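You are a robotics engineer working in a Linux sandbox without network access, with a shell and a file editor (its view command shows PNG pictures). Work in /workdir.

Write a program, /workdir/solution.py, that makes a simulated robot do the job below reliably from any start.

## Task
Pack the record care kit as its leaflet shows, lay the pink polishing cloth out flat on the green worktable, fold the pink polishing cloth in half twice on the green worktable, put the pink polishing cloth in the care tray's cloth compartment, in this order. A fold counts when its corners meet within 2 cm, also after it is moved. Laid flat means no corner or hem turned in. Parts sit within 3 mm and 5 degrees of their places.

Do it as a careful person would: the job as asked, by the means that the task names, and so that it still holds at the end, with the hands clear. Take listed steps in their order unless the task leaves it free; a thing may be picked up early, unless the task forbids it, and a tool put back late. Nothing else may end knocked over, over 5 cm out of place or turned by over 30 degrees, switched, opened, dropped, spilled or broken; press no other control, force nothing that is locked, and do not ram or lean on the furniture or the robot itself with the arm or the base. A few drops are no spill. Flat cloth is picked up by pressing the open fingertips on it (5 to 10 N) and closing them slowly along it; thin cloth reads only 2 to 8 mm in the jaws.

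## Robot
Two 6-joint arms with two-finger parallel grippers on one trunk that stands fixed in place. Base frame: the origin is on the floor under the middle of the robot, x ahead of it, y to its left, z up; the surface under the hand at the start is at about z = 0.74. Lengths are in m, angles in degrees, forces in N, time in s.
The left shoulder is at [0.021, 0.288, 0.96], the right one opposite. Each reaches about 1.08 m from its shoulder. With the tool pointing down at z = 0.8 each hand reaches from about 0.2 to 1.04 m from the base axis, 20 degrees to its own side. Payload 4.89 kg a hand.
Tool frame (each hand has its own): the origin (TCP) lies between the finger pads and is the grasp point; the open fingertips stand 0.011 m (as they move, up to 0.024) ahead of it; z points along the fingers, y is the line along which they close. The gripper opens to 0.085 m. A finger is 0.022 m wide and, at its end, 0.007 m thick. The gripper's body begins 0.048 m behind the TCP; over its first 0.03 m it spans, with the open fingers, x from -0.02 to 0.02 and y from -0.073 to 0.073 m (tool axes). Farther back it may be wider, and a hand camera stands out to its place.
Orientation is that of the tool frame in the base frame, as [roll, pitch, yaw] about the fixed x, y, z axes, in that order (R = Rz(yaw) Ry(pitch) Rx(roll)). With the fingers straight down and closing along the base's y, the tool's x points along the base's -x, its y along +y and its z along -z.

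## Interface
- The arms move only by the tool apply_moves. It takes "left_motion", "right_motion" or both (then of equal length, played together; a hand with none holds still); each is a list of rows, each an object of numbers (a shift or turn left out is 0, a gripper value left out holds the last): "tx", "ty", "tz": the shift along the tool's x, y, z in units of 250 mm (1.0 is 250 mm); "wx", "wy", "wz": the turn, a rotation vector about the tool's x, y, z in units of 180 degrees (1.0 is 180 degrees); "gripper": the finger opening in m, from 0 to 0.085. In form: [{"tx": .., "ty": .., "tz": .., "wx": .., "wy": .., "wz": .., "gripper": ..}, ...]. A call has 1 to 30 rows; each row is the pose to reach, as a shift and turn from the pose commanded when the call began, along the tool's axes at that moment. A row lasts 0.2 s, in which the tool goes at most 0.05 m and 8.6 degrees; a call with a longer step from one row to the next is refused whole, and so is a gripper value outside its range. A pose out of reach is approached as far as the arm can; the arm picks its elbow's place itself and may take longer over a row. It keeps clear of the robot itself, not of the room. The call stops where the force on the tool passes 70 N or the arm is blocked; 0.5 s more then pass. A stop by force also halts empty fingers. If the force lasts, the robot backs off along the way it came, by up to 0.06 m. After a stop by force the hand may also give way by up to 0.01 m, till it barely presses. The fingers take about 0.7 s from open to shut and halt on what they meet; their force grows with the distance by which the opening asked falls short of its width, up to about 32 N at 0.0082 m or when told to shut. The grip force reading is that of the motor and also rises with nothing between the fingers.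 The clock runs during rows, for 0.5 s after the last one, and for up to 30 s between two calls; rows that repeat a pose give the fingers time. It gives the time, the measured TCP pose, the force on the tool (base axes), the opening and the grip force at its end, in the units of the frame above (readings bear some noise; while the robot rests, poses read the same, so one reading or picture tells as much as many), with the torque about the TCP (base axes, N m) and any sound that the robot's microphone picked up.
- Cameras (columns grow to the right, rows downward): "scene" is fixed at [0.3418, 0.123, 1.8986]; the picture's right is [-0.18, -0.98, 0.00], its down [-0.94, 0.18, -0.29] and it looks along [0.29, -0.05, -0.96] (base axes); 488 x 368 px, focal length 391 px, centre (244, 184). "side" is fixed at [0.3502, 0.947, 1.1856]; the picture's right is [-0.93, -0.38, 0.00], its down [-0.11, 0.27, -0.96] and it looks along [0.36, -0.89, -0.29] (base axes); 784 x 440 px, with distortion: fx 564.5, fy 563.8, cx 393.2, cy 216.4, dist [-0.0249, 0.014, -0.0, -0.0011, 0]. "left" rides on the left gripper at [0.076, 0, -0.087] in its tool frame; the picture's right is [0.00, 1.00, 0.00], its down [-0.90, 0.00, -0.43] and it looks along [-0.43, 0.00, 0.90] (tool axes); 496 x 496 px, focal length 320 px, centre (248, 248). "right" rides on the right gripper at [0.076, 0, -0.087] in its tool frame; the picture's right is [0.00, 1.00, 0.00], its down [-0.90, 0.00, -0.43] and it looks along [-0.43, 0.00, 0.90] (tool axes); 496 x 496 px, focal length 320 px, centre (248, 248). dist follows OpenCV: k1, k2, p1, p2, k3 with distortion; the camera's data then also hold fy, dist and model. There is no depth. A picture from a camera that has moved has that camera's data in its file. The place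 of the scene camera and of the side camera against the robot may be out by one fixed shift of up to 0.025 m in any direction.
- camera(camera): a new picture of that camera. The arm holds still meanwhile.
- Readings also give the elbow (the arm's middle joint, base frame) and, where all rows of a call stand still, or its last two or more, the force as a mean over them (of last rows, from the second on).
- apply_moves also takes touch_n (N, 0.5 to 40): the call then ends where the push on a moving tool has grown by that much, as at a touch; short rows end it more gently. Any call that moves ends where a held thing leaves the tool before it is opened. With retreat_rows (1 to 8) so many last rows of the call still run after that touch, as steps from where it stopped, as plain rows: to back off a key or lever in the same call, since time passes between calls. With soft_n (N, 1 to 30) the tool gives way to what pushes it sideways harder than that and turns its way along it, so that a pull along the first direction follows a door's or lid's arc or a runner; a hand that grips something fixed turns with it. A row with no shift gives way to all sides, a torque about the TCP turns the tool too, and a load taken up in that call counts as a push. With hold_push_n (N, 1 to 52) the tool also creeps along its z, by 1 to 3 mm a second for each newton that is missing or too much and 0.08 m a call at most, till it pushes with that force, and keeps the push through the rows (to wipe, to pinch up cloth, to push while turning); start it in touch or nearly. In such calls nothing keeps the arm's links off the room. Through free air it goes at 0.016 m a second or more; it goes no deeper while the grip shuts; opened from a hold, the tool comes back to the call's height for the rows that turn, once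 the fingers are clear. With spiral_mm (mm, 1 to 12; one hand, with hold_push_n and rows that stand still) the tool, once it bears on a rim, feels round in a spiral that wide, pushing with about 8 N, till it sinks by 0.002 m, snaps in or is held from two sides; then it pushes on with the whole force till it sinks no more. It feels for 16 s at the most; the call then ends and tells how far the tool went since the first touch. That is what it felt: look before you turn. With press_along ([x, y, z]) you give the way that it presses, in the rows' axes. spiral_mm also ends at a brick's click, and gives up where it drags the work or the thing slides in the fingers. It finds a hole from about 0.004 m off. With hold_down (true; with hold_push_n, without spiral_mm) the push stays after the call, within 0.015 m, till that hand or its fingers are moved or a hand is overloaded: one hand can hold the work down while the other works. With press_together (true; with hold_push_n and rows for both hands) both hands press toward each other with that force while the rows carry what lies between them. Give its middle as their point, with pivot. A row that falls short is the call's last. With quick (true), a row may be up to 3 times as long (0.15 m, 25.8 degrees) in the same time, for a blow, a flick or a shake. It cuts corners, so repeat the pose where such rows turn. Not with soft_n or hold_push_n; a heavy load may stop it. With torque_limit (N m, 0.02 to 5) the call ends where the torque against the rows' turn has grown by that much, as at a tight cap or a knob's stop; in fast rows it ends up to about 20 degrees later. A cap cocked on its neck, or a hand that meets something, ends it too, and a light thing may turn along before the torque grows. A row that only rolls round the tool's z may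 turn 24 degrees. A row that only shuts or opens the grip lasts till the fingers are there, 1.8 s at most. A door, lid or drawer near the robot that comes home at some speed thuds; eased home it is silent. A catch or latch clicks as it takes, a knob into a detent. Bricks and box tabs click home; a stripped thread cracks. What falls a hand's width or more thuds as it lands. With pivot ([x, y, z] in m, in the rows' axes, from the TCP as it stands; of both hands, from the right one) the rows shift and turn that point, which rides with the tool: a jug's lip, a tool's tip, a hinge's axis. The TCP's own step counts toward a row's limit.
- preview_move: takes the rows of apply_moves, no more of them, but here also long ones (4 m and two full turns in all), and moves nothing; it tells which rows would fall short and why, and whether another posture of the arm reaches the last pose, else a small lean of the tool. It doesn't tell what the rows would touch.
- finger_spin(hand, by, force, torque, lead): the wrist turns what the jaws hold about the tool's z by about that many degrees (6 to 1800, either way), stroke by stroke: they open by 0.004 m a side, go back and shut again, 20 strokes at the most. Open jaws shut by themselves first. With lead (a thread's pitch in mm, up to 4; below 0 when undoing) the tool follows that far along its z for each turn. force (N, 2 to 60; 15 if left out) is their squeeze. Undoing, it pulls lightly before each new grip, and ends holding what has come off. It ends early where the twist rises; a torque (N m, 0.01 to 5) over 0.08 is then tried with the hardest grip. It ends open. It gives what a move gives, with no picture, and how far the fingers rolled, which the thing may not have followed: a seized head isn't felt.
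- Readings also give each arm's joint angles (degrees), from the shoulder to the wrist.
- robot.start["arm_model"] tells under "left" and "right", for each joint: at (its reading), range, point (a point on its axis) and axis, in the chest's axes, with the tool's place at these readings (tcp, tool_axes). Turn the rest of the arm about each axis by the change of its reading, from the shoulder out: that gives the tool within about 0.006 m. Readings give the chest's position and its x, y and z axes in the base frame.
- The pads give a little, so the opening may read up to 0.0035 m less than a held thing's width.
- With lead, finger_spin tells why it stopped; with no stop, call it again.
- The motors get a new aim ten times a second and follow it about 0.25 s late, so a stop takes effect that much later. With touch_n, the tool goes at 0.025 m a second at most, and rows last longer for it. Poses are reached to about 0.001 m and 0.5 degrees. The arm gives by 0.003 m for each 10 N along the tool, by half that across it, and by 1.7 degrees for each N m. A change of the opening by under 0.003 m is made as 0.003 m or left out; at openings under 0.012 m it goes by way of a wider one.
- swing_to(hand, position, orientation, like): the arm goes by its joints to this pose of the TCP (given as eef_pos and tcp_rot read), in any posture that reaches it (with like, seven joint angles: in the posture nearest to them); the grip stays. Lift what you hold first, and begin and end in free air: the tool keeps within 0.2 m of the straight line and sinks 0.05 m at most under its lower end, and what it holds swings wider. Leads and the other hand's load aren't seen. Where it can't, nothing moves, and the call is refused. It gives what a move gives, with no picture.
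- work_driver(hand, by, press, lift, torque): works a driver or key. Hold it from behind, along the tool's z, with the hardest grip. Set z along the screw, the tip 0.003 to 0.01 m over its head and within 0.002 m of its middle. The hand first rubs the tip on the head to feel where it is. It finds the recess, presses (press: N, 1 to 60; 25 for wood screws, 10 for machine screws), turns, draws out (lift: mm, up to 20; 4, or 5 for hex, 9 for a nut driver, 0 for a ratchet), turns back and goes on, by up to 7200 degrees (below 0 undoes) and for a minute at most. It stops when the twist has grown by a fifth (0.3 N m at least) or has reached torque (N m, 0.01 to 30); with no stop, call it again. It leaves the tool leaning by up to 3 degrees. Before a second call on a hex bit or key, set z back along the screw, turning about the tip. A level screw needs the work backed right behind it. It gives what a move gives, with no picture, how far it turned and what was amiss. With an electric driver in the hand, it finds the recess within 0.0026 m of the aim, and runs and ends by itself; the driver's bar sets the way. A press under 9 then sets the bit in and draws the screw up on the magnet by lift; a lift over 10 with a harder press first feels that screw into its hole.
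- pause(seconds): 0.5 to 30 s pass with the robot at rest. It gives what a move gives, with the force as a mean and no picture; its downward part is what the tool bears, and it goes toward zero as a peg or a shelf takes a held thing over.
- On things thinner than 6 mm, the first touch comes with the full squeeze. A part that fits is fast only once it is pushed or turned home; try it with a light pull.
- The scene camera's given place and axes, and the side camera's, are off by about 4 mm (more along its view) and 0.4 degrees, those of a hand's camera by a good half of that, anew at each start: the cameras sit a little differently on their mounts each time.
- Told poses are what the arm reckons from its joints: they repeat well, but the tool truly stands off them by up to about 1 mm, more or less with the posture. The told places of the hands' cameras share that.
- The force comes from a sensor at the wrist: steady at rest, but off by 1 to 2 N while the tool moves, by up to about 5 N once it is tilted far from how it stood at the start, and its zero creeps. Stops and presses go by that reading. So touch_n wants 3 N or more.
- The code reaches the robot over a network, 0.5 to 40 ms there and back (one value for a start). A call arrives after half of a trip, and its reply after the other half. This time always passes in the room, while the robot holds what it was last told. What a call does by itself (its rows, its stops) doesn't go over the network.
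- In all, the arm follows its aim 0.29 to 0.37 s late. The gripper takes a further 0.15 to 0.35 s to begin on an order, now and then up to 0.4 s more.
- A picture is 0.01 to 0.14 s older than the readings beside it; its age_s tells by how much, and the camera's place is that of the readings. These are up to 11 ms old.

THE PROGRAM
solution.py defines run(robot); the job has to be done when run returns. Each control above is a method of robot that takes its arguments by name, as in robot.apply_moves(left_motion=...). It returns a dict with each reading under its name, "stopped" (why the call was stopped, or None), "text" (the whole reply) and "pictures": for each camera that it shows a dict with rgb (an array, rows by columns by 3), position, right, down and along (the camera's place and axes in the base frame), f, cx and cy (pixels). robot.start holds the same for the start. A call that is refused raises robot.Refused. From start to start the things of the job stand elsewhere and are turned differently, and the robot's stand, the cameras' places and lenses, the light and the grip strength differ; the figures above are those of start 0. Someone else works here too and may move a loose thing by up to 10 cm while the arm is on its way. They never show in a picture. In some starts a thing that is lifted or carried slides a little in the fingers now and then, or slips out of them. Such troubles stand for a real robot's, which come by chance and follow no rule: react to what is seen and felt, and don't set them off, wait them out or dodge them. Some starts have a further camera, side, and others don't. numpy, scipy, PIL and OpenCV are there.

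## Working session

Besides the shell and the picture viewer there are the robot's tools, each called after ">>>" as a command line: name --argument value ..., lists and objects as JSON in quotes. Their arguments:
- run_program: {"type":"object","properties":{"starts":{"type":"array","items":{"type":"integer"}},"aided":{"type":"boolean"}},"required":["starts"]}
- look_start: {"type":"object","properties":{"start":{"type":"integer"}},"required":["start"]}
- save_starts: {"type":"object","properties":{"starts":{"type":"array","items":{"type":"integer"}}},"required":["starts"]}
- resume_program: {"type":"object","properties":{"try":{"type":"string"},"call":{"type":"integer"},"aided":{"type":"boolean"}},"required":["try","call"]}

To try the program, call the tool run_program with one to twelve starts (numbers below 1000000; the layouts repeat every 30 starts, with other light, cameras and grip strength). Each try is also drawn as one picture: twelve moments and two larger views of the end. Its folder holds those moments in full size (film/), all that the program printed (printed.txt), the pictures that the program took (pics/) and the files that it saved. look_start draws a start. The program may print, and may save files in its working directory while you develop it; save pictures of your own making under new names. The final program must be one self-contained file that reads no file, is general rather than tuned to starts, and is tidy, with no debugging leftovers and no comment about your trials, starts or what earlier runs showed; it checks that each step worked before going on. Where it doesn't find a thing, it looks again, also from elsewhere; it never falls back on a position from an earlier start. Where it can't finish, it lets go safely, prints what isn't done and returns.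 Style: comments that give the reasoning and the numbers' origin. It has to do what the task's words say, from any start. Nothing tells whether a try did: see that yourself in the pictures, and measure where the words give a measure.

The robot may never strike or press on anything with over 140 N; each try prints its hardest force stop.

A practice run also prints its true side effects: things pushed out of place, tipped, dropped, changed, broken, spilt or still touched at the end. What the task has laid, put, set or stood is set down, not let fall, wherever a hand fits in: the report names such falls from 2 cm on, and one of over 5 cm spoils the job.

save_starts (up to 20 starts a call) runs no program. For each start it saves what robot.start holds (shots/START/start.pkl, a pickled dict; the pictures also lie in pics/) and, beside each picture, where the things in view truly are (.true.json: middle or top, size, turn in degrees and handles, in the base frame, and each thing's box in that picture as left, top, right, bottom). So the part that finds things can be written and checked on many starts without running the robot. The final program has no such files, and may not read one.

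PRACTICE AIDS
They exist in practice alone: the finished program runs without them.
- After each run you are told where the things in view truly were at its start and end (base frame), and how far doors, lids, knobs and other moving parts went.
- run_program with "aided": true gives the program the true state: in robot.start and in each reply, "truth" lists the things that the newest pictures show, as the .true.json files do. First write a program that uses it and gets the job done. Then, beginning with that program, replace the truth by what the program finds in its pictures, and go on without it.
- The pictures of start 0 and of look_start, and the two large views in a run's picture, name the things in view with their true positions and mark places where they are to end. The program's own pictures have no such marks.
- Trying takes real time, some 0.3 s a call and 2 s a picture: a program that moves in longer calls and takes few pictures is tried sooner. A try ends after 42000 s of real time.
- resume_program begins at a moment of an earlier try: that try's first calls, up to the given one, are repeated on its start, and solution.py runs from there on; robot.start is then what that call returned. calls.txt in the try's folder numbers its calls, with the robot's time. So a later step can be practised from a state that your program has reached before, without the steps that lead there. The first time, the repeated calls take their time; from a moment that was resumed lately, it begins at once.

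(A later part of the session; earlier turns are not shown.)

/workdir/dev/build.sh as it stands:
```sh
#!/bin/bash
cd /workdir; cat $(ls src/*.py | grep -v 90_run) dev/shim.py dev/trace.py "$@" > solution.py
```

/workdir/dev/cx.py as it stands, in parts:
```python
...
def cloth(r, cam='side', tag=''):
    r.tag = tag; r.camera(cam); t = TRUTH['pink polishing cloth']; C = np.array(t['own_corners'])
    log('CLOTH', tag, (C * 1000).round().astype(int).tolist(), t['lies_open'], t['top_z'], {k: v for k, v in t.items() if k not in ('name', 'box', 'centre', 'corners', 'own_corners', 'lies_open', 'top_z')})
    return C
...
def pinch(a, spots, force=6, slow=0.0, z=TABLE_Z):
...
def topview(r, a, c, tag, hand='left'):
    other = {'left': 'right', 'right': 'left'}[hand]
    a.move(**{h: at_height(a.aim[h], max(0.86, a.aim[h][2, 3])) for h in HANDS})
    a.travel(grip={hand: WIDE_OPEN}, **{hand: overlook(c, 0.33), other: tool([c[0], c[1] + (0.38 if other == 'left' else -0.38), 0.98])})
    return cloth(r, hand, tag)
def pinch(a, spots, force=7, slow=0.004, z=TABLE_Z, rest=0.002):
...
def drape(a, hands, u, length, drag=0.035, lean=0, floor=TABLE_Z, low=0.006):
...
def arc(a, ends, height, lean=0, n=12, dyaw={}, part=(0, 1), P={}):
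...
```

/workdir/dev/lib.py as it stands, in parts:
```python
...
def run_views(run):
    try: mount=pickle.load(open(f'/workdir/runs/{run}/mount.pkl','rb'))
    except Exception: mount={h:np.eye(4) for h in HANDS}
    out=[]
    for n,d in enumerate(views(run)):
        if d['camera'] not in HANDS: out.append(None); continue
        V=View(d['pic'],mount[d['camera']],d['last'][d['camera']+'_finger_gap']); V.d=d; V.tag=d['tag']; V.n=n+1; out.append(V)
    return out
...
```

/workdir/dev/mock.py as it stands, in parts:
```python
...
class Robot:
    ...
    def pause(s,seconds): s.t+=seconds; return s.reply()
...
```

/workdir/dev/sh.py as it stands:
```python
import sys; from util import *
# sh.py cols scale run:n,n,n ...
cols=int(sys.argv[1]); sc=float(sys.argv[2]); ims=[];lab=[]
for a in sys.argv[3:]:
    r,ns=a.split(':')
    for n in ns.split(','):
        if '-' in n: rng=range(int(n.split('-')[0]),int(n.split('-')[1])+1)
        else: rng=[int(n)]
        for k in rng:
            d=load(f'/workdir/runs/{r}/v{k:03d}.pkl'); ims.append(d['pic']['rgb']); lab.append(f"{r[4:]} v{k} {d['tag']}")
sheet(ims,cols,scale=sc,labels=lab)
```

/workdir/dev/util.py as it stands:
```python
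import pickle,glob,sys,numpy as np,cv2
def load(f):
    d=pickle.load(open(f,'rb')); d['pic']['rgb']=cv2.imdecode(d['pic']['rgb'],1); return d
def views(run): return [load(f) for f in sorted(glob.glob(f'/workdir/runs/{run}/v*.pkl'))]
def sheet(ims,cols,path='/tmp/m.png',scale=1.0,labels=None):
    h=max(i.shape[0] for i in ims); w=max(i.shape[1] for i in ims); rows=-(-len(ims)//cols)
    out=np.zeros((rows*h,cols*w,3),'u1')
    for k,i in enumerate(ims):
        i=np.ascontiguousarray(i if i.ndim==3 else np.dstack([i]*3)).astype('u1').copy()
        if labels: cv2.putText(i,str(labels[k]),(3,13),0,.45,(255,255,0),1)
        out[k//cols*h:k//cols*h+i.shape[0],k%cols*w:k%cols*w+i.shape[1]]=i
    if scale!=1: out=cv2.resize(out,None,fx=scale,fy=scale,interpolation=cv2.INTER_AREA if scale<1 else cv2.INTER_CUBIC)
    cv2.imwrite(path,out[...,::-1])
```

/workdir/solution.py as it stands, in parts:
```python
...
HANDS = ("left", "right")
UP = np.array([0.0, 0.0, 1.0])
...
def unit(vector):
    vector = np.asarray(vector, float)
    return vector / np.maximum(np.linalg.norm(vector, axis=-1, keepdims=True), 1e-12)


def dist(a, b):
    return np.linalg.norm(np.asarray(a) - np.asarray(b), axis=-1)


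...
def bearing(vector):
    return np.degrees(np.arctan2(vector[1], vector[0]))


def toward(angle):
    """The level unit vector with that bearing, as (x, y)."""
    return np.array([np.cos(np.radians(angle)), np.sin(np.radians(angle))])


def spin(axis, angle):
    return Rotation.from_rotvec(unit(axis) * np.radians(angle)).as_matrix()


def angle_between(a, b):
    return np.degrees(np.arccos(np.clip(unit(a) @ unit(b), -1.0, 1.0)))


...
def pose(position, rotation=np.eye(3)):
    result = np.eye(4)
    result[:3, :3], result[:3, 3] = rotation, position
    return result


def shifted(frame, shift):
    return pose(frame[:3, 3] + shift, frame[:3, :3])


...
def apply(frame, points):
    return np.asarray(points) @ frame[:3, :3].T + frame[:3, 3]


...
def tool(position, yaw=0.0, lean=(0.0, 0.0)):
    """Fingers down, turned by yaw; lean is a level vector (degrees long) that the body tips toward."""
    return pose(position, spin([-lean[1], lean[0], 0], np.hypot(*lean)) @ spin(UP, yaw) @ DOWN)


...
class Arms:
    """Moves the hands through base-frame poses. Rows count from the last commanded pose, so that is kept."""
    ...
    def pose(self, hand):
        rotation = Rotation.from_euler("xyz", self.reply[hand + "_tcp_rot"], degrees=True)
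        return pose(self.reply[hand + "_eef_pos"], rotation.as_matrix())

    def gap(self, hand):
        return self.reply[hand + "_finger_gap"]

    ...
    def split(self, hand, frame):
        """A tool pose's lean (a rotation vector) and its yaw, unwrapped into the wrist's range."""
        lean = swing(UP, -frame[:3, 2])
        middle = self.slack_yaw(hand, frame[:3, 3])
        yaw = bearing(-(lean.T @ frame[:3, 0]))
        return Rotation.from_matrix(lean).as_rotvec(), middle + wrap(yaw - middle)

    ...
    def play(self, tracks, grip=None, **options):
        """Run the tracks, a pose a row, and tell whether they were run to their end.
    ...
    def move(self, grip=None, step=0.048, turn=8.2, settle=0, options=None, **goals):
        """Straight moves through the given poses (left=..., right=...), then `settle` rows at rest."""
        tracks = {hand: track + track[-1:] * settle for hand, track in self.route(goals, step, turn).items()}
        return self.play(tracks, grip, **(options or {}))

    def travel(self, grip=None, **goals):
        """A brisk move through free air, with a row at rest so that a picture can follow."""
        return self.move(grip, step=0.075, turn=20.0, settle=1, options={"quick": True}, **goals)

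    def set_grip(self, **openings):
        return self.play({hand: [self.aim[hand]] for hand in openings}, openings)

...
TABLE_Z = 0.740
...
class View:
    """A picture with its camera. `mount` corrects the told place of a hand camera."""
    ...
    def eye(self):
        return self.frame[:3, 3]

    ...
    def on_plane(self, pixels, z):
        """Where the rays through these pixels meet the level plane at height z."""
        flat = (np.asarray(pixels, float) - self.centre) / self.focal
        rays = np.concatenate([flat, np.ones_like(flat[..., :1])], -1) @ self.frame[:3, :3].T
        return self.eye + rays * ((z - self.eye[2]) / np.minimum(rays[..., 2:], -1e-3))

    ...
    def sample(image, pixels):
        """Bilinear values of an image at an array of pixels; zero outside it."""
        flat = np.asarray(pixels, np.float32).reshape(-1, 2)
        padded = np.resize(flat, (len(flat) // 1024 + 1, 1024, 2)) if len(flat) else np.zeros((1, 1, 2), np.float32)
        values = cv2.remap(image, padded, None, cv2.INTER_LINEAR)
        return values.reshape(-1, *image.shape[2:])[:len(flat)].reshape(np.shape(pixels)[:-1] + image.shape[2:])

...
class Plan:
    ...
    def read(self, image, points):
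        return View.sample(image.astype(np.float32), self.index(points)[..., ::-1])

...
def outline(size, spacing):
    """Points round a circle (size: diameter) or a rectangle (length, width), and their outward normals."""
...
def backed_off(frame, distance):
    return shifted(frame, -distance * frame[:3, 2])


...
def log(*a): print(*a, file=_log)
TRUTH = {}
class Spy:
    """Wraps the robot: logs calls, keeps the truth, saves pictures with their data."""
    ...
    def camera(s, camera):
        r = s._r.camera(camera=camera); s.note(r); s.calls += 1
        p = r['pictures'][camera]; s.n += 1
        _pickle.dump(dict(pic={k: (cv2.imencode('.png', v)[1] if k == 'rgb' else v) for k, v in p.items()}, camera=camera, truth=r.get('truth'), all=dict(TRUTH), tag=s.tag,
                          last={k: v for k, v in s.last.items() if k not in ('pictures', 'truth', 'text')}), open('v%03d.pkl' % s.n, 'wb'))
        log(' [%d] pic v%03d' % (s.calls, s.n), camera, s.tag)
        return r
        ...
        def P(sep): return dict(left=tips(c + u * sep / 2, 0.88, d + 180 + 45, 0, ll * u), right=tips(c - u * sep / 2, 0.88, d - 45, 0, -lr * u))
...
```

```bash
cd /workdir; cat > src/60_outline.py <<'E'
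# ------------------------------------------------------------------------------------------------
# Seeing the cloth
# ------------------------------------------------------------------------------------------------

# tip: where its two flanks meet; out: its bisector, pointing off the cloth; merit: 1 for a true, flat corner.
Corner = collections.namedtuple("Corner", "tip out merit")


def left_of(vector):
    return np.stack([-vector[..., 1], vector[..., 0]], -1)


class Outline:
    """The outline of the pink cloth in a view, as points 1 mm apart, anticlockwise on a level plane.

    The cloth is plain, and neither hems nor layers show on it, so all is read from this outline.
    """

    def __init__(self, view, pixels, z):
        points = view.on_plane(pixels, z)[:, :2]
        self.area = cv2.contourArea(points.astype(np.float32), oriented=True)
        order = slice(None, None, 1 if self.area > 0 else -1)
        points, self.area = points[order], abs(self.area)
        real = view.sample(cv2.erode(view.clear, np.ones((7, 7)), borderValue=0), pixels[order]) > 0.99
        points = ndimage.gaussian_filter1d(points, 1.0, axis=0, mode="wrap")
        run = np.concatenate([[0], np.cumsum(dist(points[1:], points[:-1]))])
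        marks = np.arange(0, run[-1], 0.001)
        self.points = np.column_stack([np.interp(marks, run, values) for values in points.T])
        self.real = np.interp(marks, run, real) > 0.99      # false along the fingers and the picture's border
        self.middle = (self.points.min(0) + self.points.max(0)) / 2

    @classmethod
    def find(cls, view, z=TABLE_Z + 0.002):
        """The largest pink patch in the view, or None. The kit's red and purple parts are far smaller."""
        red, green, blue = np.moveaxis(view.smooth + 10, -1, 0)
        pink = (red > 1.3 * green) & (blue > 0.95 * green) & (red > 1.15 * blue) & (view.clear > 0)
        pink = ndimage.binary_opening(ndimage.binary_fill_holes(pink), iterations=1)
        borders, _ = cv2.findContours(pink.astype(np.uint8), cv2.RETR_EXTERNAL, cv2.CHAIN_APPROX_NONE)
        outlines = [cls(view, border[:, 0].astype(float), z) for border in borders if len(border) > 100]
        return max((outline for outline in outlines if outline.area > 0.003), key=lambda o: o.area, default=None)

    def flank(self, index, way, length=30):
        """The straight line that leaves that point, as (a point on it, its direction, how far it wavers)."""
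        points = self.points.take(index + way * np.arange(5, length), 0, mode="wrap")
        middle = points.mean(0)
        direction = np.linalg.svd(points - middle, full_matrices=False)[2][0]
        direction *= np.sign(direction @ (points[-1] - points[0]))
        return middle, direction, ((points - middle) @ left_of(direction)).std()

    def corners(self):
        """The pointed places, best first. Square, sharp ones with straight flanks are most likely true corners."""
        back, ahead = (unit(np.roll(self.points, shift, 0) - self.points) for shift in (18, -18))
        bend = np.degrees(np.arctan2((left_of(-back) * ahead).sum(1), (-back * ahead).sum(1)))
        seen = ndimage.minimum_filter1d(self.real, 41, mode="wrap")
        found = []
        for index in np.flatnonzero((bend == ndimage.maximum_filter1d(bend, 31, mode="wrap")) & (bend > 35) & seen):
            (p, a, waver_a), (q, b, waver_b) = self.flank(index, -1), self.flank(index, 1)
            angle, out = angle_between(a, b), -unit(a + b)
            near = self.points.take(index + np.arange(-10, 11), 0, mode="wrap")
            tip = near[(near @ out).argmax()]
            blunt = 0.02
            if 30 < angle < 150:
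                crossing = p + a * ((q - p) @ left_of(b)) / (a @ left_of(b))
                blunt = dist(crossing, tip)
                tip = crossing if blunt < 0.005 else tip
            doubt = ((angle - 90) / 18) ** 2 + (blunt / 0.005) ** 2 + ((waver_a + waver_b) / 0.0015) ** 2
            found.append(Corner(tip, out, 1 / (1 + doubt)))
        return sorted(found, key=lambda corner: -corner.merit)

    def quad(self):
        """The four outermost points, anticlockwise, for a cloth that lies as a rectangle."""
        box = cv2.boxPoints(cv2.minAreaRect((1000 * self.points).astype(np.float32)))
        outward = toward(bearing(box[1] - box[0]) + 45 + 90 * np.arange(4)).T
        tips = self.points[(self.points @ outward.T).argmax(0)]
        return tips + 0.0015 * outward       # blur rounds off that much


E
cd dev; cat >> cx.py <<'E'
def look(r, hand, tag=''):
    r.tag = tag; p = r.camera(hand)['pictures'][hand]; t = TRUTH['pink polishing cloth']
    o = Outline.find(View(p, np.eye(4), r.last[hand + '_finger_gap'])); q = o.quad()
    log('LOOK', tag, (q * 1000).round().astype(int).tolist(), 'sides', (dist(q, np.roll(q, -1, 0)) * 1000).round(), 'area %.4f' % o.area, o.real.all()); return o
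def straddle(q, k, c):
    out = -unit(unit(q[(k + 1) % 4] - q[k]) + unit(q[k - 1] - q[k]))
    return q[k] - c * out, bearing(-out), 2 * (c + 0.011) + 0.012, 3 * out
E
cat > x5.py <<'E'
def fold1(r, a):
    C = cloth(r, tag='start'); c = C.mean(0)
    ml, mr = (C[0] + C[1])[:2] / 2, (C[2] + C[3])[:2] / 2; u = unit(ml - mr)
    if not pinch(a, {'left': (ml - 0.009 * u, bearing(-u), 0.030), 'right': (mr + 0.009 * u, bearing(u), 0.030)}, slow=0.009): return
    a.move(step=0.04, **{h: shifted(a.aim[h], [0, 0, 0.135]) for h in HANDS})
    m = (a.aim['left'][:3, 3] + a.aim['right'][:3, 3]) / 2; P = dict(a.aim)
    def turned(s): 
        T = pose(m + s * np.array([0, 0.05, 0]), spin(UP, -75 * s)) @ pose(-m); return {h: T @ P[h] for h in HANDS}
    ok = a.move(**{h: [turned(s)[h] for s in np.arange(1, 11) / 10] for h in HANDS}); log(ok); cloth(r, 'side', 'turned')
    ok = drape(a, HANDS, toward(-75), 0.115, lean=30); log(ok); cloth(r, 'side', 'laid')
    a.set_grip(left=0.025, right=0.025)
    a.move(**{h: backed_off(a.aim[h], 0.04) for h in HANDS})
    topview(r, a, np.array([0.5, 0.21]), 'fold1', 'right')
    return look(r, 'right', 'fold1')
def fold2(r, a, o, short=0.022, c=0.012, height=0.07):
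    q = o.quad(); far = np.argsort(-q[:, 0])[:2]; ks = dict(zip(HANDS, sorted(far, key=lambda k: -q[k, 1])))
    tgt = {'left': q[(ks['left'] + 1) % 4], 'right': q[ks['right'] - 1]}
    sp = {h: straddle(q, k, c) for h, k in ks.items()}
    a.move(left=tool([*sp['left'][0] + [0, 0.1], 0.9], sp['left'][1]), right=tool([*sp['right'][0] - [0, 0.1], 0.9], sp['right'][1]))
    ok = pinch(a, sp, 6, 0, rest=-0.0005); cloth(r, 'left', 'pinched2'); cloth(r, 'right')
    if not ok: return
    ends = {}
    for h, k in ks.items():
        u = unit(tgt[h] - q[k]); p = sp[h][0]; ends[h] = np.array([*p + u * ((tgt[h] - p) @ u - short), TABLE_Z + 0.012])
    dy = {'left': 90, 'right': -90}
    arc(a, ends, height, 0, dyaw=dy, part=(0, .5)); cloth(r, 'side', 'mid'); 
    arc(a, ends, height, 0, dyaw=dy, part=(.5, 1)); cloth(r, 'side', 'end'); cloth(r, 'left'); cloth(r, 'right')
    a.set_grip(left=0.025, right=0.025); cloth(r, 'left', 'open')
    a.move(**{h: shifted(a.aim[h], [*(0.015 * -toward(a.split(h, a.aim[h])[1])), 0.04]) for h in HANDS})
    topview(r, a, (tgt['left'] + tgt['right']) / 2 + [0.06, 0], 'fold2', 'right'); cloth(r)
    return look(r, 'right', 'fold2')
def run(robot):
    r = Spy(robot); a = Arms(r)
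    o = fold1(r, a); fold2(r, a, o)
E
./build.sh dev/cx.py dev/x5.py; cd ..; python -m py_compile solution.py; cd dev; python - <<'E'
from lib import *
for run,ns in (('019_start18',(4,10)),('018_start18',(6,))):
    vs=run_views(run)
    for n in ns:
        o=Outline.find(vs[n-1]); print(o.area,o.real.all(),o.quad(),[(c.tip.round(3),round(c.merit,2)) for c in o.corners()], vs[n-1].d['all']['pink polishing cloth']['own_corners'])
E
```

```text
0.03204830451928764 True [[0.676 0.385]
 [0.551 0.391]
 [0.544 0.132]
 [0.653 0.128]] [(array([0.675, 0.386]), np.float64(0.83)), (array([0.653, 0.129]), np.float64(0.74)), (array([0.549, 0.389]), np.float64(0.64)), (array([0.548, 0.133]), np.float64(0.25)), (array([0.532, 0.163]), np.float64(0.08))] [[0.547, 0.386, 0.741], [0.545, 0.377, 0.741], [0.54, 0.125, 0.742], [0.532, 0.145, 0.741]]
0.02034111766944191 True [[0.682 0.151]
 [0.629 0.28 ]
 [0.527 0.199]
 [0.558 0.091]] [(array([0.629, 0.28 ]), np.float64(0.87)), (array([0.535, 0.096]), np.float64(0.84)), (array([0.68 , 0.149]), np.float64(0.69)), (array([0.686, 0.214]), np.float64(0.53)), (array([0.633, 0.09 ]), np.float64(0.32)), (array([0.53 , 0.205]), np.float64(0.22))] [[0.538, 0.211, 0.749], [0.63, 0.282, 0.741], [0.59, 0.092, 0.741], [0.545, 0.167, 0.741]]
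0.03149493307009443 True [[0.653 0.127]
 [0.641 0.394]
 [0.524 0.375]
 [0.544 0.135]] [(array([0.522, 0.372]), np.float64(0.5)), (array([0.644, 0.393]), np.float64(0.34)), (array([0.653, 0.127]), np.float64(0.34)), (array([0.53 , 0.153]), np.float64(0.15)), (array([0.559, 0.128]), np.float64(0.11))] [[0.522, 0.371, 0.741], [0.546, 0.377, 0.741], [0.553, 0.12, 0.742], [0.54, 0.144, 0.741]]
```

>>> resume_program --try "008_start18" --call 21 --aided true

```text
start 18: the program ran to its end; ended at 67 s after 21 calls; force stops 0; side effects: care cloth is still touched; picture: runs/023_start18/film.png
truly, at the start (base frame, m): record care tray middle [0.577, -0.2, 0.761], turned -90.0 degrees; blue cleaner bottle middle [0.342, -0.064, 0.796], turned 169.0 degrees; orange cleaner bottle middle [0.43, -0.385, 0.776], turned -93.0 degrees; yellow stylus brush middle [0.456, -0.088, 0.774], turned -86.0 degrees; silver record weight middle [0.357, 0.027, 0.767], turned 42.0 degrees; black stylus scale middle [0.365, -0.433, 0.758], turned -65.0 degrees; walnut record brush middle [0.365, -0.24, 0.765], turned -94.0 degrees; green bubble level middle [0.365, -0.125, 0.76], turned -91.0 degrees; brass spindle adapter middle [0.43, -0.31, 0.765], turned -88.0 degrees; red stylus box middle [0.43, -0.148, 0.762], turned -85.0 degrees; purple stylus gel pot middle [0.433, -0.232, 0.762], turned -95.0 degrees; pink polishing cloth middle [0.684, 0.341, 0.757], its own corners [[0.651, 0.445, 0.741], [0.697, 0.396, 0.748], [0.798, 0.308, 0.741], [0.592, 0.284, 0.741]], 34% lying open; green worktable top [0.62, -0.18, 0.74], turned -90.0 degrees; care tray's cloth compartment top [0.577, -0.079, 0.755], turned -90.0 degrees; beige work board middle [0.505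, -0.2, 0.744], turned -90.0 degrees
truly, at the end (base frame, m): record care tray middle [0.577, -0.2, 0.761], turned -90.0 degrees; blue cleaner bottle middle [0.342, -0.064, 0.796], turned 169.0 degrees; orange cleaner bottle middle [0.43, -0.385, 0.776], turned -93.0 degrees; yellow stylus brush middle [0.456, -0.088, 0.774], turned -86.0 degrees; silver record weight middle [0.357, 0.027, 0.767], turned 42.0 degrees; black stylus scale middle [0.365, -0.433, 0.758], turned -65.0 degrees; walnut record brush middle [0.365, -0.24, 0.765], turned -94.0 degrees; green bubble level middle [0.365, -0.125, 0.76], turned -91.0 degrees; red stylus box middle [0.43, -0.148, 0.762], turned -85.0 degrees; pink polishing cloth middle [0.532, 0.206, 0.745], its own corners [[0.631, 0.291, 0.762], [0.628, 0.286, 0.742], [0.394, 0.23, 0.744], [0.414, 0.243, 0.741]], 44% lying open; green worktable top [0.62, -0.18, 0.74], turned -90.0 degrees; care tray's cloth compartment top [0.577, -0.079, 0.755], turned -90.0 degrees; care kit leaflet middle [1.008, 0.253, 0.975], turned -91.0 degrees; beige work board middle [0.505, -0.2, 0.744], turned -90.0 degrees
```

```bash
cd /workdir; grep -vE "pic v" runs/023_start18/log.txt | sed -e 's/  */ /g' | cut -c1-280; cd dev; python sh.py 3 0.7 023_start18:2-7
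```

```text
CLOTH start [[378, 373, 742], [625, 381, 741], [631, 125, 741], [381, 146, 741]] 0.96 0.754 {}
 [2] apply 14 real 10/11 t 30.9 ('l', [0.5022, 0.3679, 0.7931], [-179.9, 0.0, 90.9], [-0.1, 0.0, 0.1], 0.0301) ('r', [0.506, 0.1456, 0.7931], [179.7, -0.1, -89.0], [0.0, -0.6, 0.9], 0.0301)
 [3] apply 4 real 8/19 t 32.3 ('l', [0.502, 0.3679, 0.7657], [180.0, 0.0, 90.9], [0.0, 0.0, 2.4], 0.0301) ('r', [0.5057, 0.1445, 0.7658], [179.7, -0.1, -89.0], [0.7, -0.9, 0.2], 0.0301)
 [4] apply 6 {'hold_push_n': 7} real 81/99 t 39.6 ('l', [0.5022, 0.3675, 0.7661], [179.7, 0.0, 90.9], [0.4, -0.7, 7.4], 0.0029) ('r', [0.5065, 0.1451, 0.765], [-179.9, 0.4, -89.0], [0.7, 1.6, 6.0], 0.002)
PINCH True {'left': 0.0029, 'right': 0.002}
 [5] apply 4 real 16/116 t 41.1 ('l', [0.502, 0.368, 0.8987], [179.8, 0.0, 91.0], [-0.5, 0.0, -0.2], 0.0029) ('r', [0.5063, 0.1453, 0.8964], [-180.0, 0.2, -89.0], [0.7, 0.4, 0.1], 0.002)
 [6] apply 10 real 34/150 t 43.9 ('l', [0.6114, 0.3379, 0.8978], [179.5, 0.1, 16.1], [-1.1, 0.3, 0.3], 0.0029) ('r', [0.397, 0.2758, 0.896], [-179.9, 0.3, -163.9], [1.1, 0.0, -0.9], 0.002)
True
CLOTH turned [[621, 336, 764], [617, 332, 760], [378, 254, 763], [399, 268, 762]] 0.13 0.887 {}
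 [8] apply 13 real 41/193 t 47.2 ('l', [0.6555, 0.172, 0.766], [-150.5, -0.4, 15.8], [-2.1, 1.5, 0.5], 0.0029) ('r', [0.441, 0.1092, 0.7667], [150.3, 0.7, -164.4], [-0.3, 0.8, 0.7], 0.002)
True
CLOTH laid [[634, 294, 741], [623, 294, 741], [384, 210, 742], [400, 223, 741]] 0.48 0.761 {}
 [10] apply 1 real 15/210 t 48.7 ('l', [0.6557, 0.172, 0.7669], [-150.5, -0.3, 15.8], [-1.1, 1.6, 3.3], 0.0252) ('r', [0.441, 0.109, 0.7674], [150.3, 0.6, -164.4], [-0.4, 0.8, 2.7], 0.0252)
 [11] apply 1 real 6/217 t 49.6 ('l', [0.6604, 0.1528, 0.8006], [-150.5, -0.4, 15.8], [-1.1, 2.2, 0.5], 0.0248) ('r', [0.4457, 0.09, 0.8011], [150.3, 0.7, -164.5], [0.4, -0.1, 0.0], 0.0252)
 [12] apply 2 real 2/219 t 50.7 ('l', [0.6615, 0.1526, 0.8593], [-150.6, -0.4, 15.8], [-1.4, 2.1, 0.5], 0.0248) ('r', [0.4456, 0.0897, 0.8596], [150.4, 0.7, -164.5], [0.2, 0.3, 0.0], 0.0252)
 [13] apply 10 {'quick': True} real 6/226 t 53.4 ('l', [0.4991, 0.5891, 0.9817], [-179.9, -0.1, -179.8], [0.0, 0.2, 0.3], 0.0248) ('r', [0.5467, 0.2103, 0.9687], [179.9, -12.1, -179.6], [0.6, 0.4, -0.8], 0.0851)
CLOTH fold1 [[633, 292, 741], [623, 293, 741], [384, 214, 745], [400, 224, 741]] 0.51 0.756 {}
LOOK fold1 [[666, 170], [632, 291], [379, 212], [415, 104]] sides [125. 265. 114. 260.] area 0.0331 True
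 [16] apply 19 real 10/237 t 57.9 ('l', [0.6263, 0.3804, 0.8993], [-179.5, -0.1, 61.6], [-0.4, 0.6, -0.1], 0.0248) ('r', [0.6549, 0.0755, 0.9004], [-179.9, -0.1, -29.9], [0.2, -0.2, -0.3], 0.0851)
 [17] apply 5 real 4/241 t 59.6 ('l', [0.6268, 0.2807, 0.7898], [180.0, 2.9, 61.5], [-0.6, -0.1, 0.4], 0.0576) ('r', [0.6561, 0.1755, 0.7898], [-180.0, 3.0, -29.9], [0.4, 0.4, 0.0], 0.0583)
 [18] apply 4 real 8/248 t 61.1 ('l', [0.6264, 0.2808, 0.7605], [179.9, 2.9, 61.5], [-1.4, 0.3, 3.4], 0.058) ('r', [0.6559, 0.1755, 0.7593], [-179.9, 2.9, -29.9], [0.8, 0.3, 1.2], 0.0583)
 [19] apply 4 {'hold_push_n': 6} real 48/297 t 67.4 ('l', [0.6266, 0.2805, 0.7651], [179.6, 2.8, 61.6], [1.1, -0.3, 7.2], 0.0029) ('r', [0.6563, 0.1752, 0.7639], [180.0, 2.9, -29.9], [-0.2, 0.0, 6.2], 0.0)
PINCH True {'left': 0.0029, 'right': 0.0}
CLOTH pinched2 [[631, 291, 762], [628, 286, 742], [394, 230, 744], [414, 243, 741]] 0.44 0.769 {}
CLOTH [[631, 291, 762], [628, 286, 742], [394, 230, 744], [414, 243, 741]] 0.44 0.769 {}
```

View /tmp/m.png

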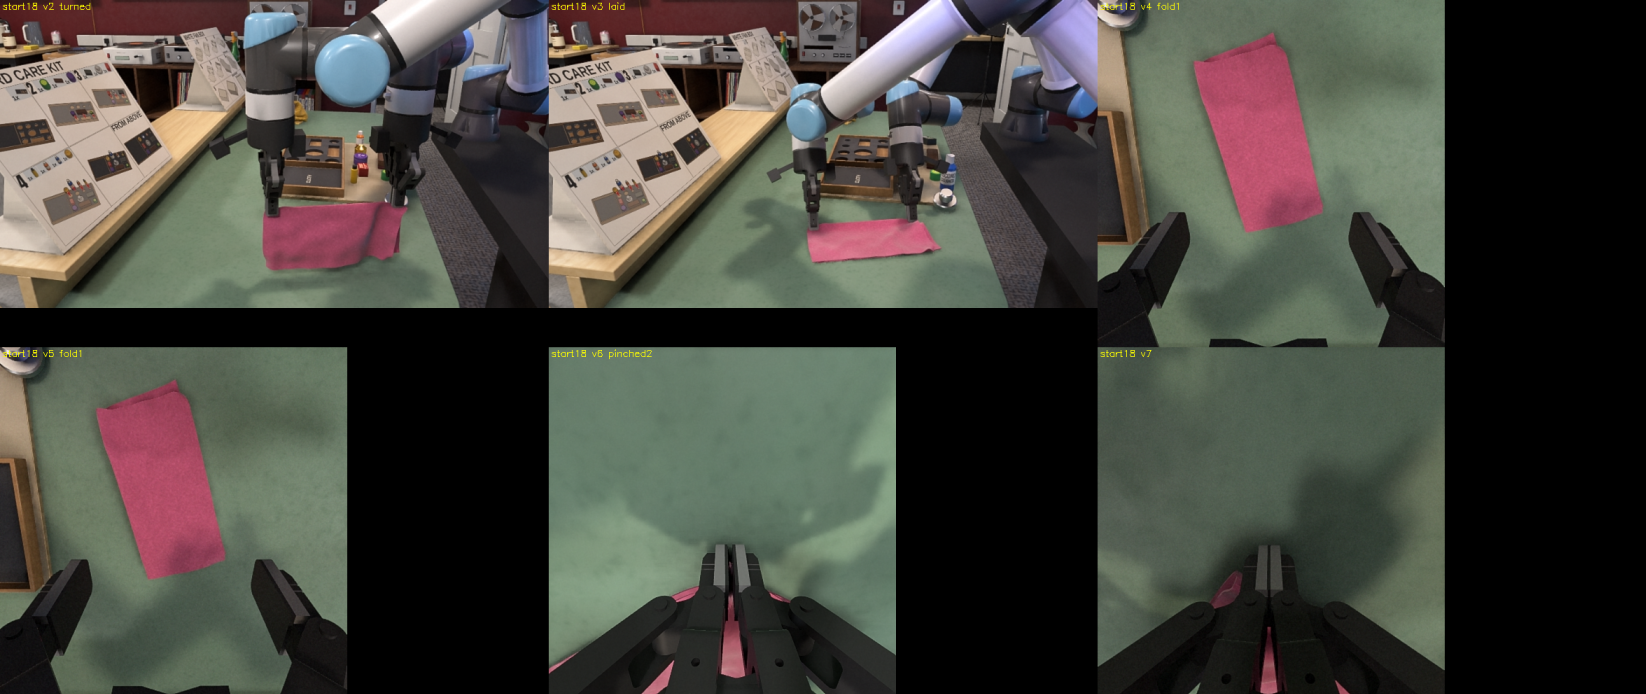

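```bash
cd /workdir; sed -n 34,38p runs/023_start18/calls.txt | tr '\n' ';'; cd dev; python - <<'E'
s=open('x5.py').read()
s=s[:s.index("def run(robot)")]
s=s.replace("def fold2(r, a, o, short=0.022, c=0.012, height=0.07):","def fold2(r, a, o, short=0.022, c=0.014, height=0.07):")
s=s.replace("""    a.move(left=tool([*sp['left']""","""    k = ks['right']; along = unit(q[k] - q[k - 1]); out = -left_of(along)
    sp['right'] = (q[k] - 0.009 * along - 0.008 * out, bearing(-along), 0.036, 5 * out)
    a.move(left=tool([*sp['left']""")
s=s.replace("pinch(a, sp, 6, 0, rest=-0.0005)","pinch(a, sp, 6, 0, rest=0.0005)").replace("'right': -90}","'right': 0}")
s+='''def run(robot):
    r = Spy(robot); a = Arms(r); r.last = robot.pause(seconds=0.5); o = look(r, 'right'); fold2(r, a, o)
'''
open('x6.py','w').write(s)
E
./build.sh dev/cx.py dev/x6.py; cd ..; python -m py_compile solution.py
```

```text
34 53.4 s apply_moves;35 53.4 s camera;36 53.4 s camera;37 57.9 s apply_moves;38 59.6 s apply_moves;
```

>>> resume_program --try "023_start18" --call 36 --aided true

```text
start 18: the program ran to its end; ended at 79 s after 22 calls; force stops 0; side effects: none; picture: runs/024_start18/film.png
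truly, at the start (base frame, m): record care tray middle [0.577, -0.2, 0.761], turned -90.0 degrees; blue cleaner bottle middle [0.342, -0.064, 0.796], turned 169.0 degrees; orange cleaner bottle middle [0.43, -0.385, 0.776], turned -93.0 degrees; yellow stylus brush middle [0.456, -0.088, 0.774], turned -86.0 degrees; silver record weight middle [0.357, 0.027, 0.767], turned 42.0 degrees; black stylus scale middle [0.365, -0.433, 0.758], turned -65.0 degrees; walnut record brush middle [0.365, -0.24, 0.765], turned -94.0 degrees; green bubble level middle [0.365, -0.125, 0.76], turned -91.0 degrees; brass spindle adapter middle [0.43, -0.31, 0.765], turned -88.0 degrees; red stylus box middle [0.43, -0.148, 0.762], turned -85.0 degrees; purple stylus gel pot middle [0.433, -0.232, 0.762], turned -95.0 degrees; pink polishing cloth middle [0.684, 0.341, 0.757], its own corners [[0.651, 0.445, 0.741], [0.697, 0.396, 0.748], [0.798, 0.308, 0.741], [0.592, 0.284, 0.741]], 34% lying open; green worktable top [0.62, -0.18, 0.74], turned -90.0 degrees; care tray's cloth compartment top [0.577, -0.079, 0.755], turned -90.0 degrees; beige work board middle [0.505, -0.2, 0.744], turned -90.0 degrees
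truly, at the end (base frame, m): record care tray middle [0.577, -0.2, 0.761], turned -90.0 degrees; blue cleaner bottle middle [0.342, -0.064, 0.796], turned 169.0 degrees; orange cleaner bottle middle [0.43, -0.385, 0.776], turned -93.0 degrees; yellow stylus brush middle [0.456, -0.088, 0.774], turned -86.0 degrees; silver record weight middle [0.357, 0.027, 0.767], turned 42.0 degrees; black stylus scale middle [0.365, -0.433, 0.758], turned -65.0 degrees; green bubble level middle [0.365, -0.125, 0.76], turned -91.0 degrees; brass spindle adapter middle [0.43, -0.31, 0.765], turned -88.0 degrees; red stylus box middle [0.43, -0.148, 0.762], turned -85.0 degrees; purple stylus gel pot middle [0.433, -0.232, 0.762], turned -95.0 degrees; pink polishing cloth middle [0.451, 0.172, 0.75], its own corners [[0.412, 0.225, 0.747], [0.519, 0.133, 0.756], [0.393, 0.231, 0.744], [0.413, 0.243, 0.741]], 22% lying open; green worktable top [0.62, -0.18, 0.74], turned -90.0 degrees; care tray's cloth compartment top [0.577, -0.079, 0.755], turned -90.0 degrees; beige work board middle [0.505, -0.2, 0.744], turned -90.0 degrees
```

```bash
cd /workdir; grep -E "CLOTH|PINCH|LOOK|hold_p" runs/024_start18/log.txt | sed -e 's/  */ /g' | cut -c1-280; cd dev; python sh.py 3 0.7 024_start18:2-10
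```

```text
LOOK [[666, 171], [632, 291], [379, 212], [415, 104]] sides [125. 265. 114. 259.] area 0.0332 True
 [5] apply 4 {'hold_push_n': 6} real 42/67 t 67.6 ('l', [0.6254, 0.28, 0.7651], [179.8, 2.7, 61.7], [1.5, -0.5, 7.7], 0.002) ('r', [0.6553, 0.1744, 0.7705], [-174.8, -0.1, 15.2], [-2.3, 1.3, 6.8], 0.0023)
PINCH True {'left': 0.002, 'right': 0.0023}
CLOTH pinched2 [[623, 276, 746], [628, 285, 741], [393, 228, 744], [413, 240, 741]] 0.47 0.763 {}
CLOTH [[623, 276, 746], [628, 285, 741], [393, 228, 744], [413, 240, 741]] 0.47 0.763 {}
CLOTH mid [[514, 242, 820], [602, 170, 741], [393, 228, 743], [413, 240, 741]] 0.33 0.833 {}
CLOTH end [[403, 209, 757], [519, 132, 754], [393, 231, 744], [413, 241, 741]] 0.21 0.781 {}
CLOTH [[403, 209, 757], [519, 132, 754], [393, 231, 744], [413, 241, 741]] 0.21 0.781 {}
CLOTH [[403, 209, 757], [519, 132, 754], [393, 231, 744], [413, 241, 741]] 0.21 0.781 {}
CLOTH open [[401, 209, 750], [517, 132, 755], [393, 231, 745], [413, 241, 741]] 0.21 0.779 {}
CLOTH fold2 [[412, 225, 747], [519, 133, 756], [393, 231, 744], [413, 243, 741]] 0.22 0.778 {}
CLOTH [[412, 225, 747], [519, 133, 756], [393, 231, 744], [413, 243, 741]] 0.22 0.778 {}
LOOK fold2 [[520, 129], [490, 246], [390, 230], [408, 107]] sides [121. 102. 124. 114.] area 0.0145 True
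```

View /tmp/m.png

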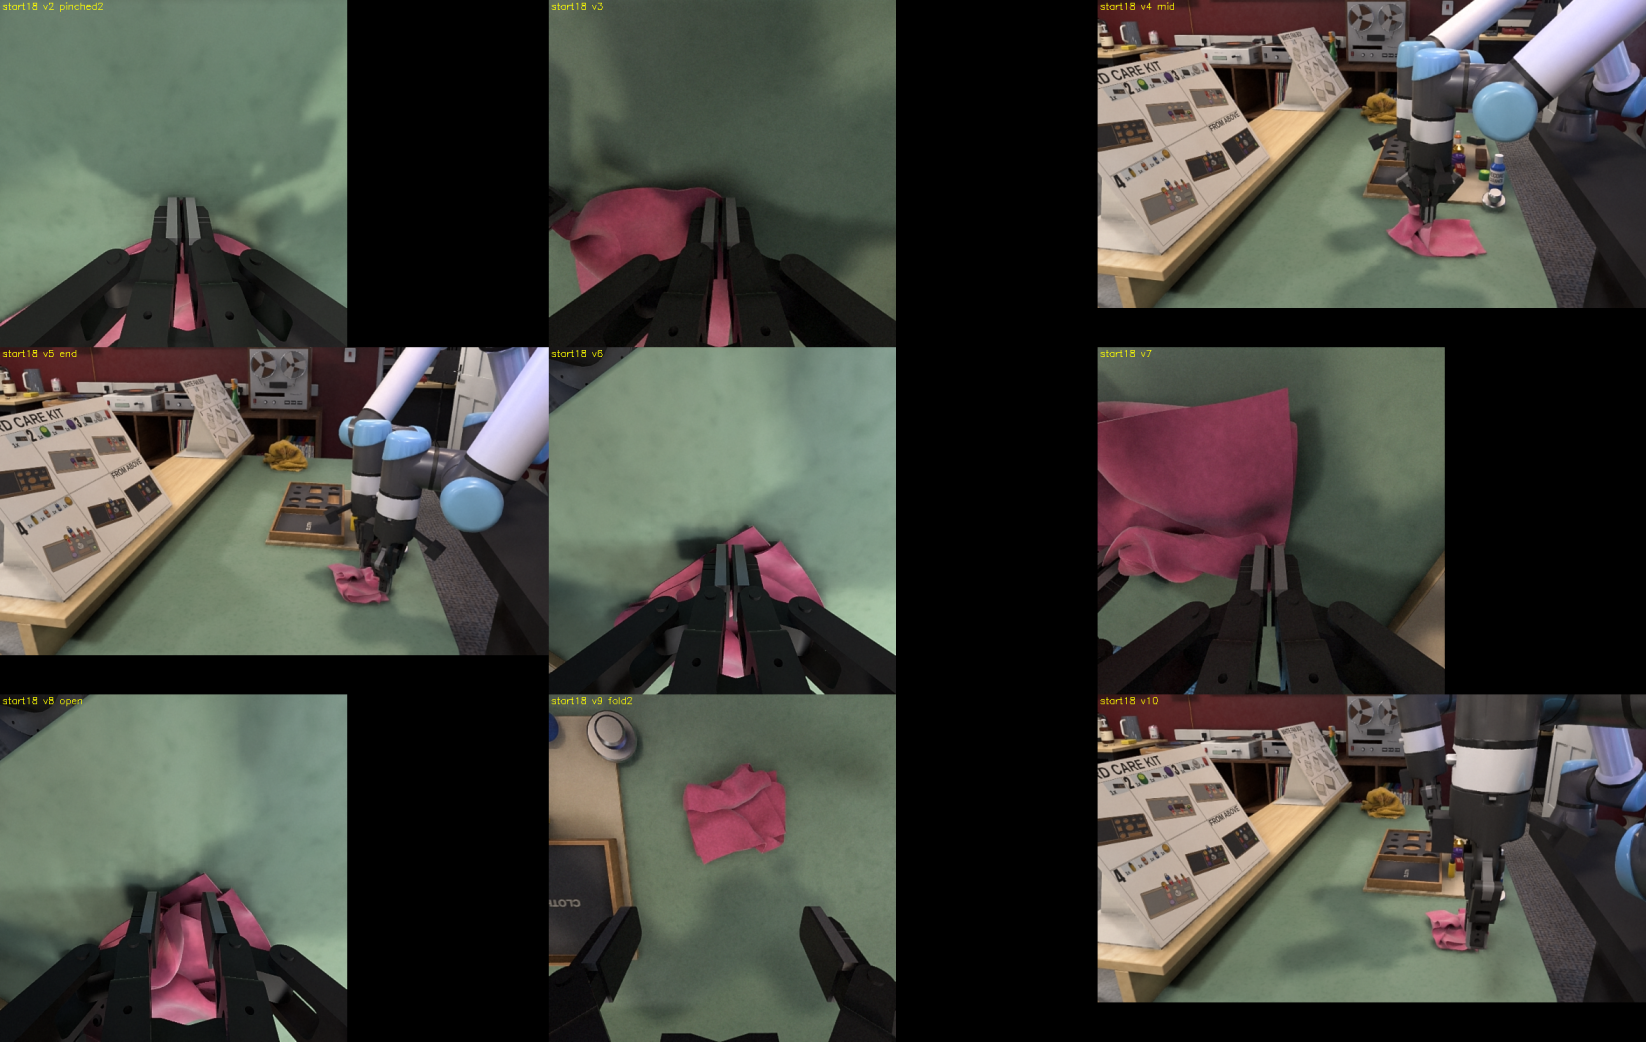

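```bash
cd /workdir/dev; cat >> cx.py <<'E'
def trial(r, a, h, spot, name, **kw):
    t0 = _time.time(); ok = pinch(a, {h: spot}, **kw); z = a.pose(h)[2, 3]; P = a.aim[h]; g = a.gap(h)
    a.move(**{h: shifted(P, [0, 0, 0.035])}); C = cloth(r, h, name); log('TRIAL', name, 'gap', g, a.gap(h), 'z', z, 'corner z', C[:, 2], 'real %.0f' % (_time.time() - t0))
    a.move(step=0.02, **{h: shifted(P, [0, 0, 0.004])}); a.set_grip(**{h: 0.04}); a.move(**{h: shifted(P, [0, 0, 0.05])})
    return cloth(r, 'side', 'after')
def open_corner(C, i, j, k, c, margin=0.014, lean=0):
    along = unit((C[i] - C[k])[:2]); side = left_of(along); side = side * np.sign(side[1]); out = unit(along + side)
    tip = along * max(C[i, :2] @ along, C[j, :2] @ along) + side * max(C[i, :2] @ side, C[j, :2] @ side)
    return tip - c * out, bearing(-out), min(2 * (c + 0.011) + margin, 0.085), lean * out
E
cat > x7.py <<'E'
def run(robot):
    r = Spy(robot); a = Arms(r); a.travel(right=tool([.5, -.25, 1.0])); C = cloth(r, tag='start')
    C = trial(r, a, 'left', open_corner(C, 0, 1, 2, 0.014, 0.02), 'slow4 f8', force=8, slow=0.004, rest=-0.0005)
    C = trial(r, a, 'left', open_corner(C, 0, 1, 2, 0.014, 0.02), 'fast f18', force=18, slow=0, rest=-0.003)
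    C = trial(r, a, 'left', open_corner(C, 0, 1, 2, 0.022, 0.018, -6), 'deep lean-in', force=8, slow=0, rest=-0.0005)
E
./build.sh dev/cx.py dev/x7.py; cd ..; python -m py_compile solution.py
```

```text
(no output)
```

>>> resume_program --try "023_start18" --call 36 --aided true

```text
start 18: the program ran to its end; ended at 98 s after 29 calls; force stops 0; side effects: none; picture: runs/025_start18/film.png
truly, at the start (base frame, m): record care tray middle [0.577, -0.2, 0.761], turned -90.0 degrees; blue cleaner bottle middle [0.342, -0.064, 0.796], turned 169.0 degrees; orange cleaner bottle middle [0.43, -0.385, 0.776], turned -93.0 degrees; yellow stylus brush middle [0.456, -0.088, 0.774], turned -86.0 degrees; silver record weight middle [0.357, 0.027, 0.767], turned 42.0 degrees; black stylus scale middle [0.365, -0.433, 0.758], turned -65.0 degrees; walnut record brush middle [0.365, -0.24, 0.765], turned -94.0 degrees; green bubble level middle [0.365, -0.125, 0.76], turned -91.0 degrees; brass spindle adapter middle [0.43, -0.31, 0.765], turned -88.0 degrees; red stylus box middle [0.43, -0.148, 0.762], turned -85.0 degrees; purple stylus gel pot middle [0.433, -0.232, 0.762], turned -95.0 degrees; pink polishing cloth middle [0.684, 0.341, 0.757], its own corners [[0.651, 0.445, 0.741], [0.697, 0.396, 0.748], [0.798, 0.308, 0.741], [0.592, 0.284, 0.741]], 34% lying open; green worktable top [0.62, -0.18, 0.74], turned -90.0 degrees; care tray's cloth compartment top [0.577, -0.079, 0.755], turned -90.0 degrees; beige work board middle [0.505, -0.2, 0.744], turned -90.0 degrees
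truly, at the end (base frame, m): record care tray middle [0.577, -0.2, 0.761], turned -90.0 degrees; blue cleaner bottle middle [0.342, -0.064, 0.796], turned 169.0 degrees; orange cleaner bottle middle [0.43, -0.385, 0.776], turned -93.0 degrees; yellow stylus brush middle [0.456, -0.088, 0.774], turned -86.0 degrees; silver record weight middle [0.357, 0.027, 0.767], turned 42.0 degrees; black stylus scale middle [0.365, -0.433, 0.758], turned -65.0 degrees; walnut record brush middle [0.365, -0.24, 0.765], turned -94.0 degrees; green bubble level middle [0.365, -0.125, 0.76], turned -91.0 degrees; brass spindle adapter middle [0.43, -0.31, 0.765], turned -88.0 degrees; red stylus box middle [0.43, -0.148, 0.762], turned -85.0 degrees; purple stylus gel pot middle [0.433, -0.232, 0.762], turned -95.0 degrees; pink polishing cloth middle [0.537, 0.2, 0.744], its own corners [[0.642, 0.276, 0.77], [0.645, 0.275, 0.741], [0.397, 0.229, 0.744], [0.418, 0.242, 0.741]], 49% lying open; green worktable top [0.62, -0.18, 0.74], turned -90.0 degrees; care tray's cloth compartment top [0.577, -0.079, 0.755], turned -90.0 degrees; beige work board middle [0.505, -0.2, 0.744], turned -90.0 degrees; care kit leaflet middle [1.008, 0.253, 0.975], turned -91.0 degrees
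```

```bash
cd /workdir; grep -E "CLOTH|TRIAL|LOOK|apply 4|hold_p" runs/025_start18/log.txt | sed -e 's/  */ /g' | cut -c1-200; cd dev; python sh.py 3 0.7 025_start18:2,4,6
```

```text
CLOTH start [[633, 292, 741], [623, 293, 741], [384, 214, 745], [400, 224, 741]] 0.51 0.756 {}
 [4] apply 4 real 8/27 t 61.5 ('l', [0.6255, 0.2838, 0.7565], [179.9, 0.0, 62.4], [-0.2, 0.0, 4.7], 0.07)
 [5] apply 18 {'hold_push_n': 8} real 10/37 t 63.5 stopped in row 5 (left hand): the held thing left the tool; the commanded pose is now the measured one ('l', [0.6257, 0.2839, 0.759], [179.9, 0.0, 62
CLOTH slow4 f8 [[633, 292, 741], [623, 293, 741], [384, 214, 745], [400, 224, 741]] 0.51 0.756 {}
TRIAL slow4 f8 gap 0.0612 0.0612 z 0.759 corner z [0.741 0.741 0.745 0.741] real 34
CLOTH after [[634, 291, 741], [626, 291, 741], [384, 214, 745], [400, 224, 741]] 0.51 0.756 {}
 [13] apply 4 real 5/88 t 74.9 ('l', [0.6267, 0.2811, 0.7563], [179.9, -0.1, 61.9], [-0.7, 0.4, 8.7], 0.0707)
 [14] apply 4 {'hold_push_n': 18} real 21/109 t 78.4 ('l', [0.6271, 0.2807, 0.7645], [179.8, -0.1, 61.8], [-4.5, 0.6, 18.1], 0.002)
CLOTH fast f18 [[626, 282, 769], [626, 281, 768], [387, 219, 744], [406, 234, 741]] 0.48 0.787 {}
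TRIAL fast f18 gap 0.002 0.002 z 0.7645 corner z [0.769 0.768 0.744 0.741] real 36
CLOTH after [[642, 287, 741], [633, 286, 741], [388, 220, 744], [407, 234, 741]] 0.51 0.756 {}
 [22] apply 4 real 5/152 t 87.0 ('l', [0.6302, 0.2682, 0.7525], [-180.0, -5.9, 59.6], [-0.4, 0.6, 6.5], 0.0844)
 [23] apply 4 {'hold_push_n': 8} real 41/194 t 93.3 ('l', [0.6295, 0.2679, 0.7655], [179.9, -5.9, 59.6], [-2.3, 0.9, 7.9], 0.0029)
CLOTH deep lean-in [[634, 277, 799], [630, 271, 774], [397, 229, 743], [418, 242, 741]] 0.44 0.8 {}
TRIAL deep lean-in gap 0.0029 0.0029 z 0.7655 corner z [0.799 0.774 0.743 0.741] real 58
CLOTH after [[642, 276, 770], [645, 275, 741], [397, 229, 744], [418, 242, 741]] 0.49 0.77 {}
```

View /tmp/m.png

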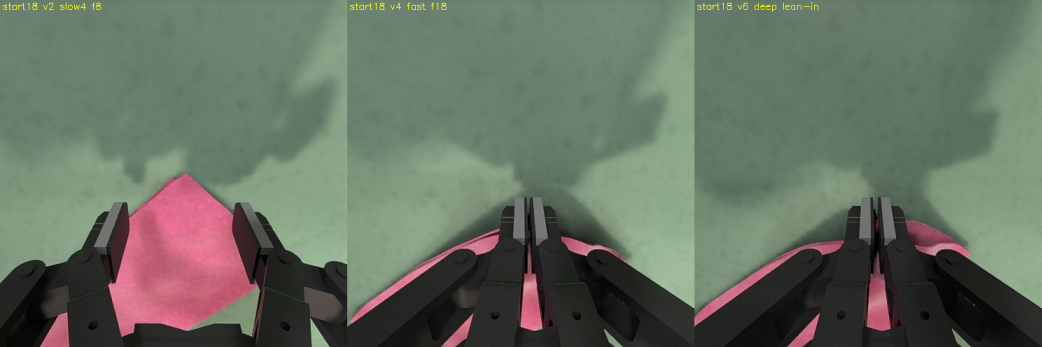

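```bash
cd /workdir/dev; cat >> cx.py <<'E'
def scoop2(a, h, edge, out, depth=0.03, outside=0.008, roll=8, force=8, flip=False, step=0.008):
    "inner finger still on the cloth; the outer one sweeps the edge up against it"
    g = depth + outside; inner = edge - out * depth; yaw = bearing(out) + (90 if flip else -90)
    def at(dz, g):
        f = tips(inner + out * g / 2, TABLE_Z + dz + (g / 2 + 0.004) * np.sin(np.radians(roll)), yaw, g, roll * out); return f
    a.move(grip={h: g}, **{h: [at(0.08, g), at(0.03, g)]}); a.play({h: [at(dz, g) for dz in (0.015, 0.005, -0.001, -0.001)]})
    gs = [g] * 2 + [float(v) for v in np.arange(g - step, 0.0119, -step)]; P = a.aim[h]
    tr = [shifted(P, [*-out * (g - v) / 2, 0]) for v in gs] + [shifted(P, [*-out * (g - 0.006) / 2, 0])] * 2
    a.play({h: tr}, {h: gs + [0.0, 0.0]}, hold_push_n=force)
    if a.gap(h) > 0.012: a.play({h: [a.aim[h]] * 2}, {h: [None, 0.0]}, hold_push_n=force)
    log('SCOOP', a.gap(h)); return a.gap(h) > 0.0007
def carry_packet(r, a, o, u, **kw):
    q = o.quad(); k = np.argmax([(q[i] + q[i - 1]) @ u for i in range(4)]); edge = (q[k] + q[k - 1]) / 2; out = -left_of(unit(q[k] - q[k - 1]))
    ok = scoop2(a, 'right', edge, out, **kw); cloth(r, 'right', 'scooped')
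    if not ok: return
    P = a.aim['right']; a.move(step=0.03, right=[shifted(P, [*-0.02 * out, 0.05]), shifted(P, [*-0.06 * out, 0.10]), shifted(P, [*-0.08 * out, 0.145])]); cloth(r, 'side', 'hanging'); cloth(r, 'right')
    drape(a, ['right'], out, 0.12, drag=0.025, lean=10, low=0.008); cloth(r, 'side', 'draped')
    e = apply(a.aim['right'], [0, 0, 0.024]); a.set_grip(right=0.035)
    topview(r, a, e[:2] - 0.05 * out, 'carried', 'right'); cloth(r); return look(r, 'right', 'carried')
E
python - <<'E'
s=open('x6.py').read()
s=s.replace("pinch(a, sp, 6, 0, rest=0.0005)","pinch(a, sp, 16, 0, rest=-0.001)")
s=s.replace("    a.move(left=tool([*sp['left']","    sp['left'] = (*sp['left'][:2], 0.07, (0, 0))\n    a.move(left=tool([*sp['left']")
s=s.replace("o = look(r, 'right'); fold2(r, a, o)","o = look(r, 'right'); o = fold2(r, a, o, 0.012)\n    C = np.array(TRUTH['pink polishing cloth']['own_corners'])\n    if np.ptp(C[:, :2], axis=0).max() < 0.06: carry_packet(r, a, o, np.array([1., 0]))")
open('x6.py','w').write(s)
E
./build.sh dev/cx.py dev/x6.py; cd ..; python -m py_compile solution.py
```

```text
(no output)
```

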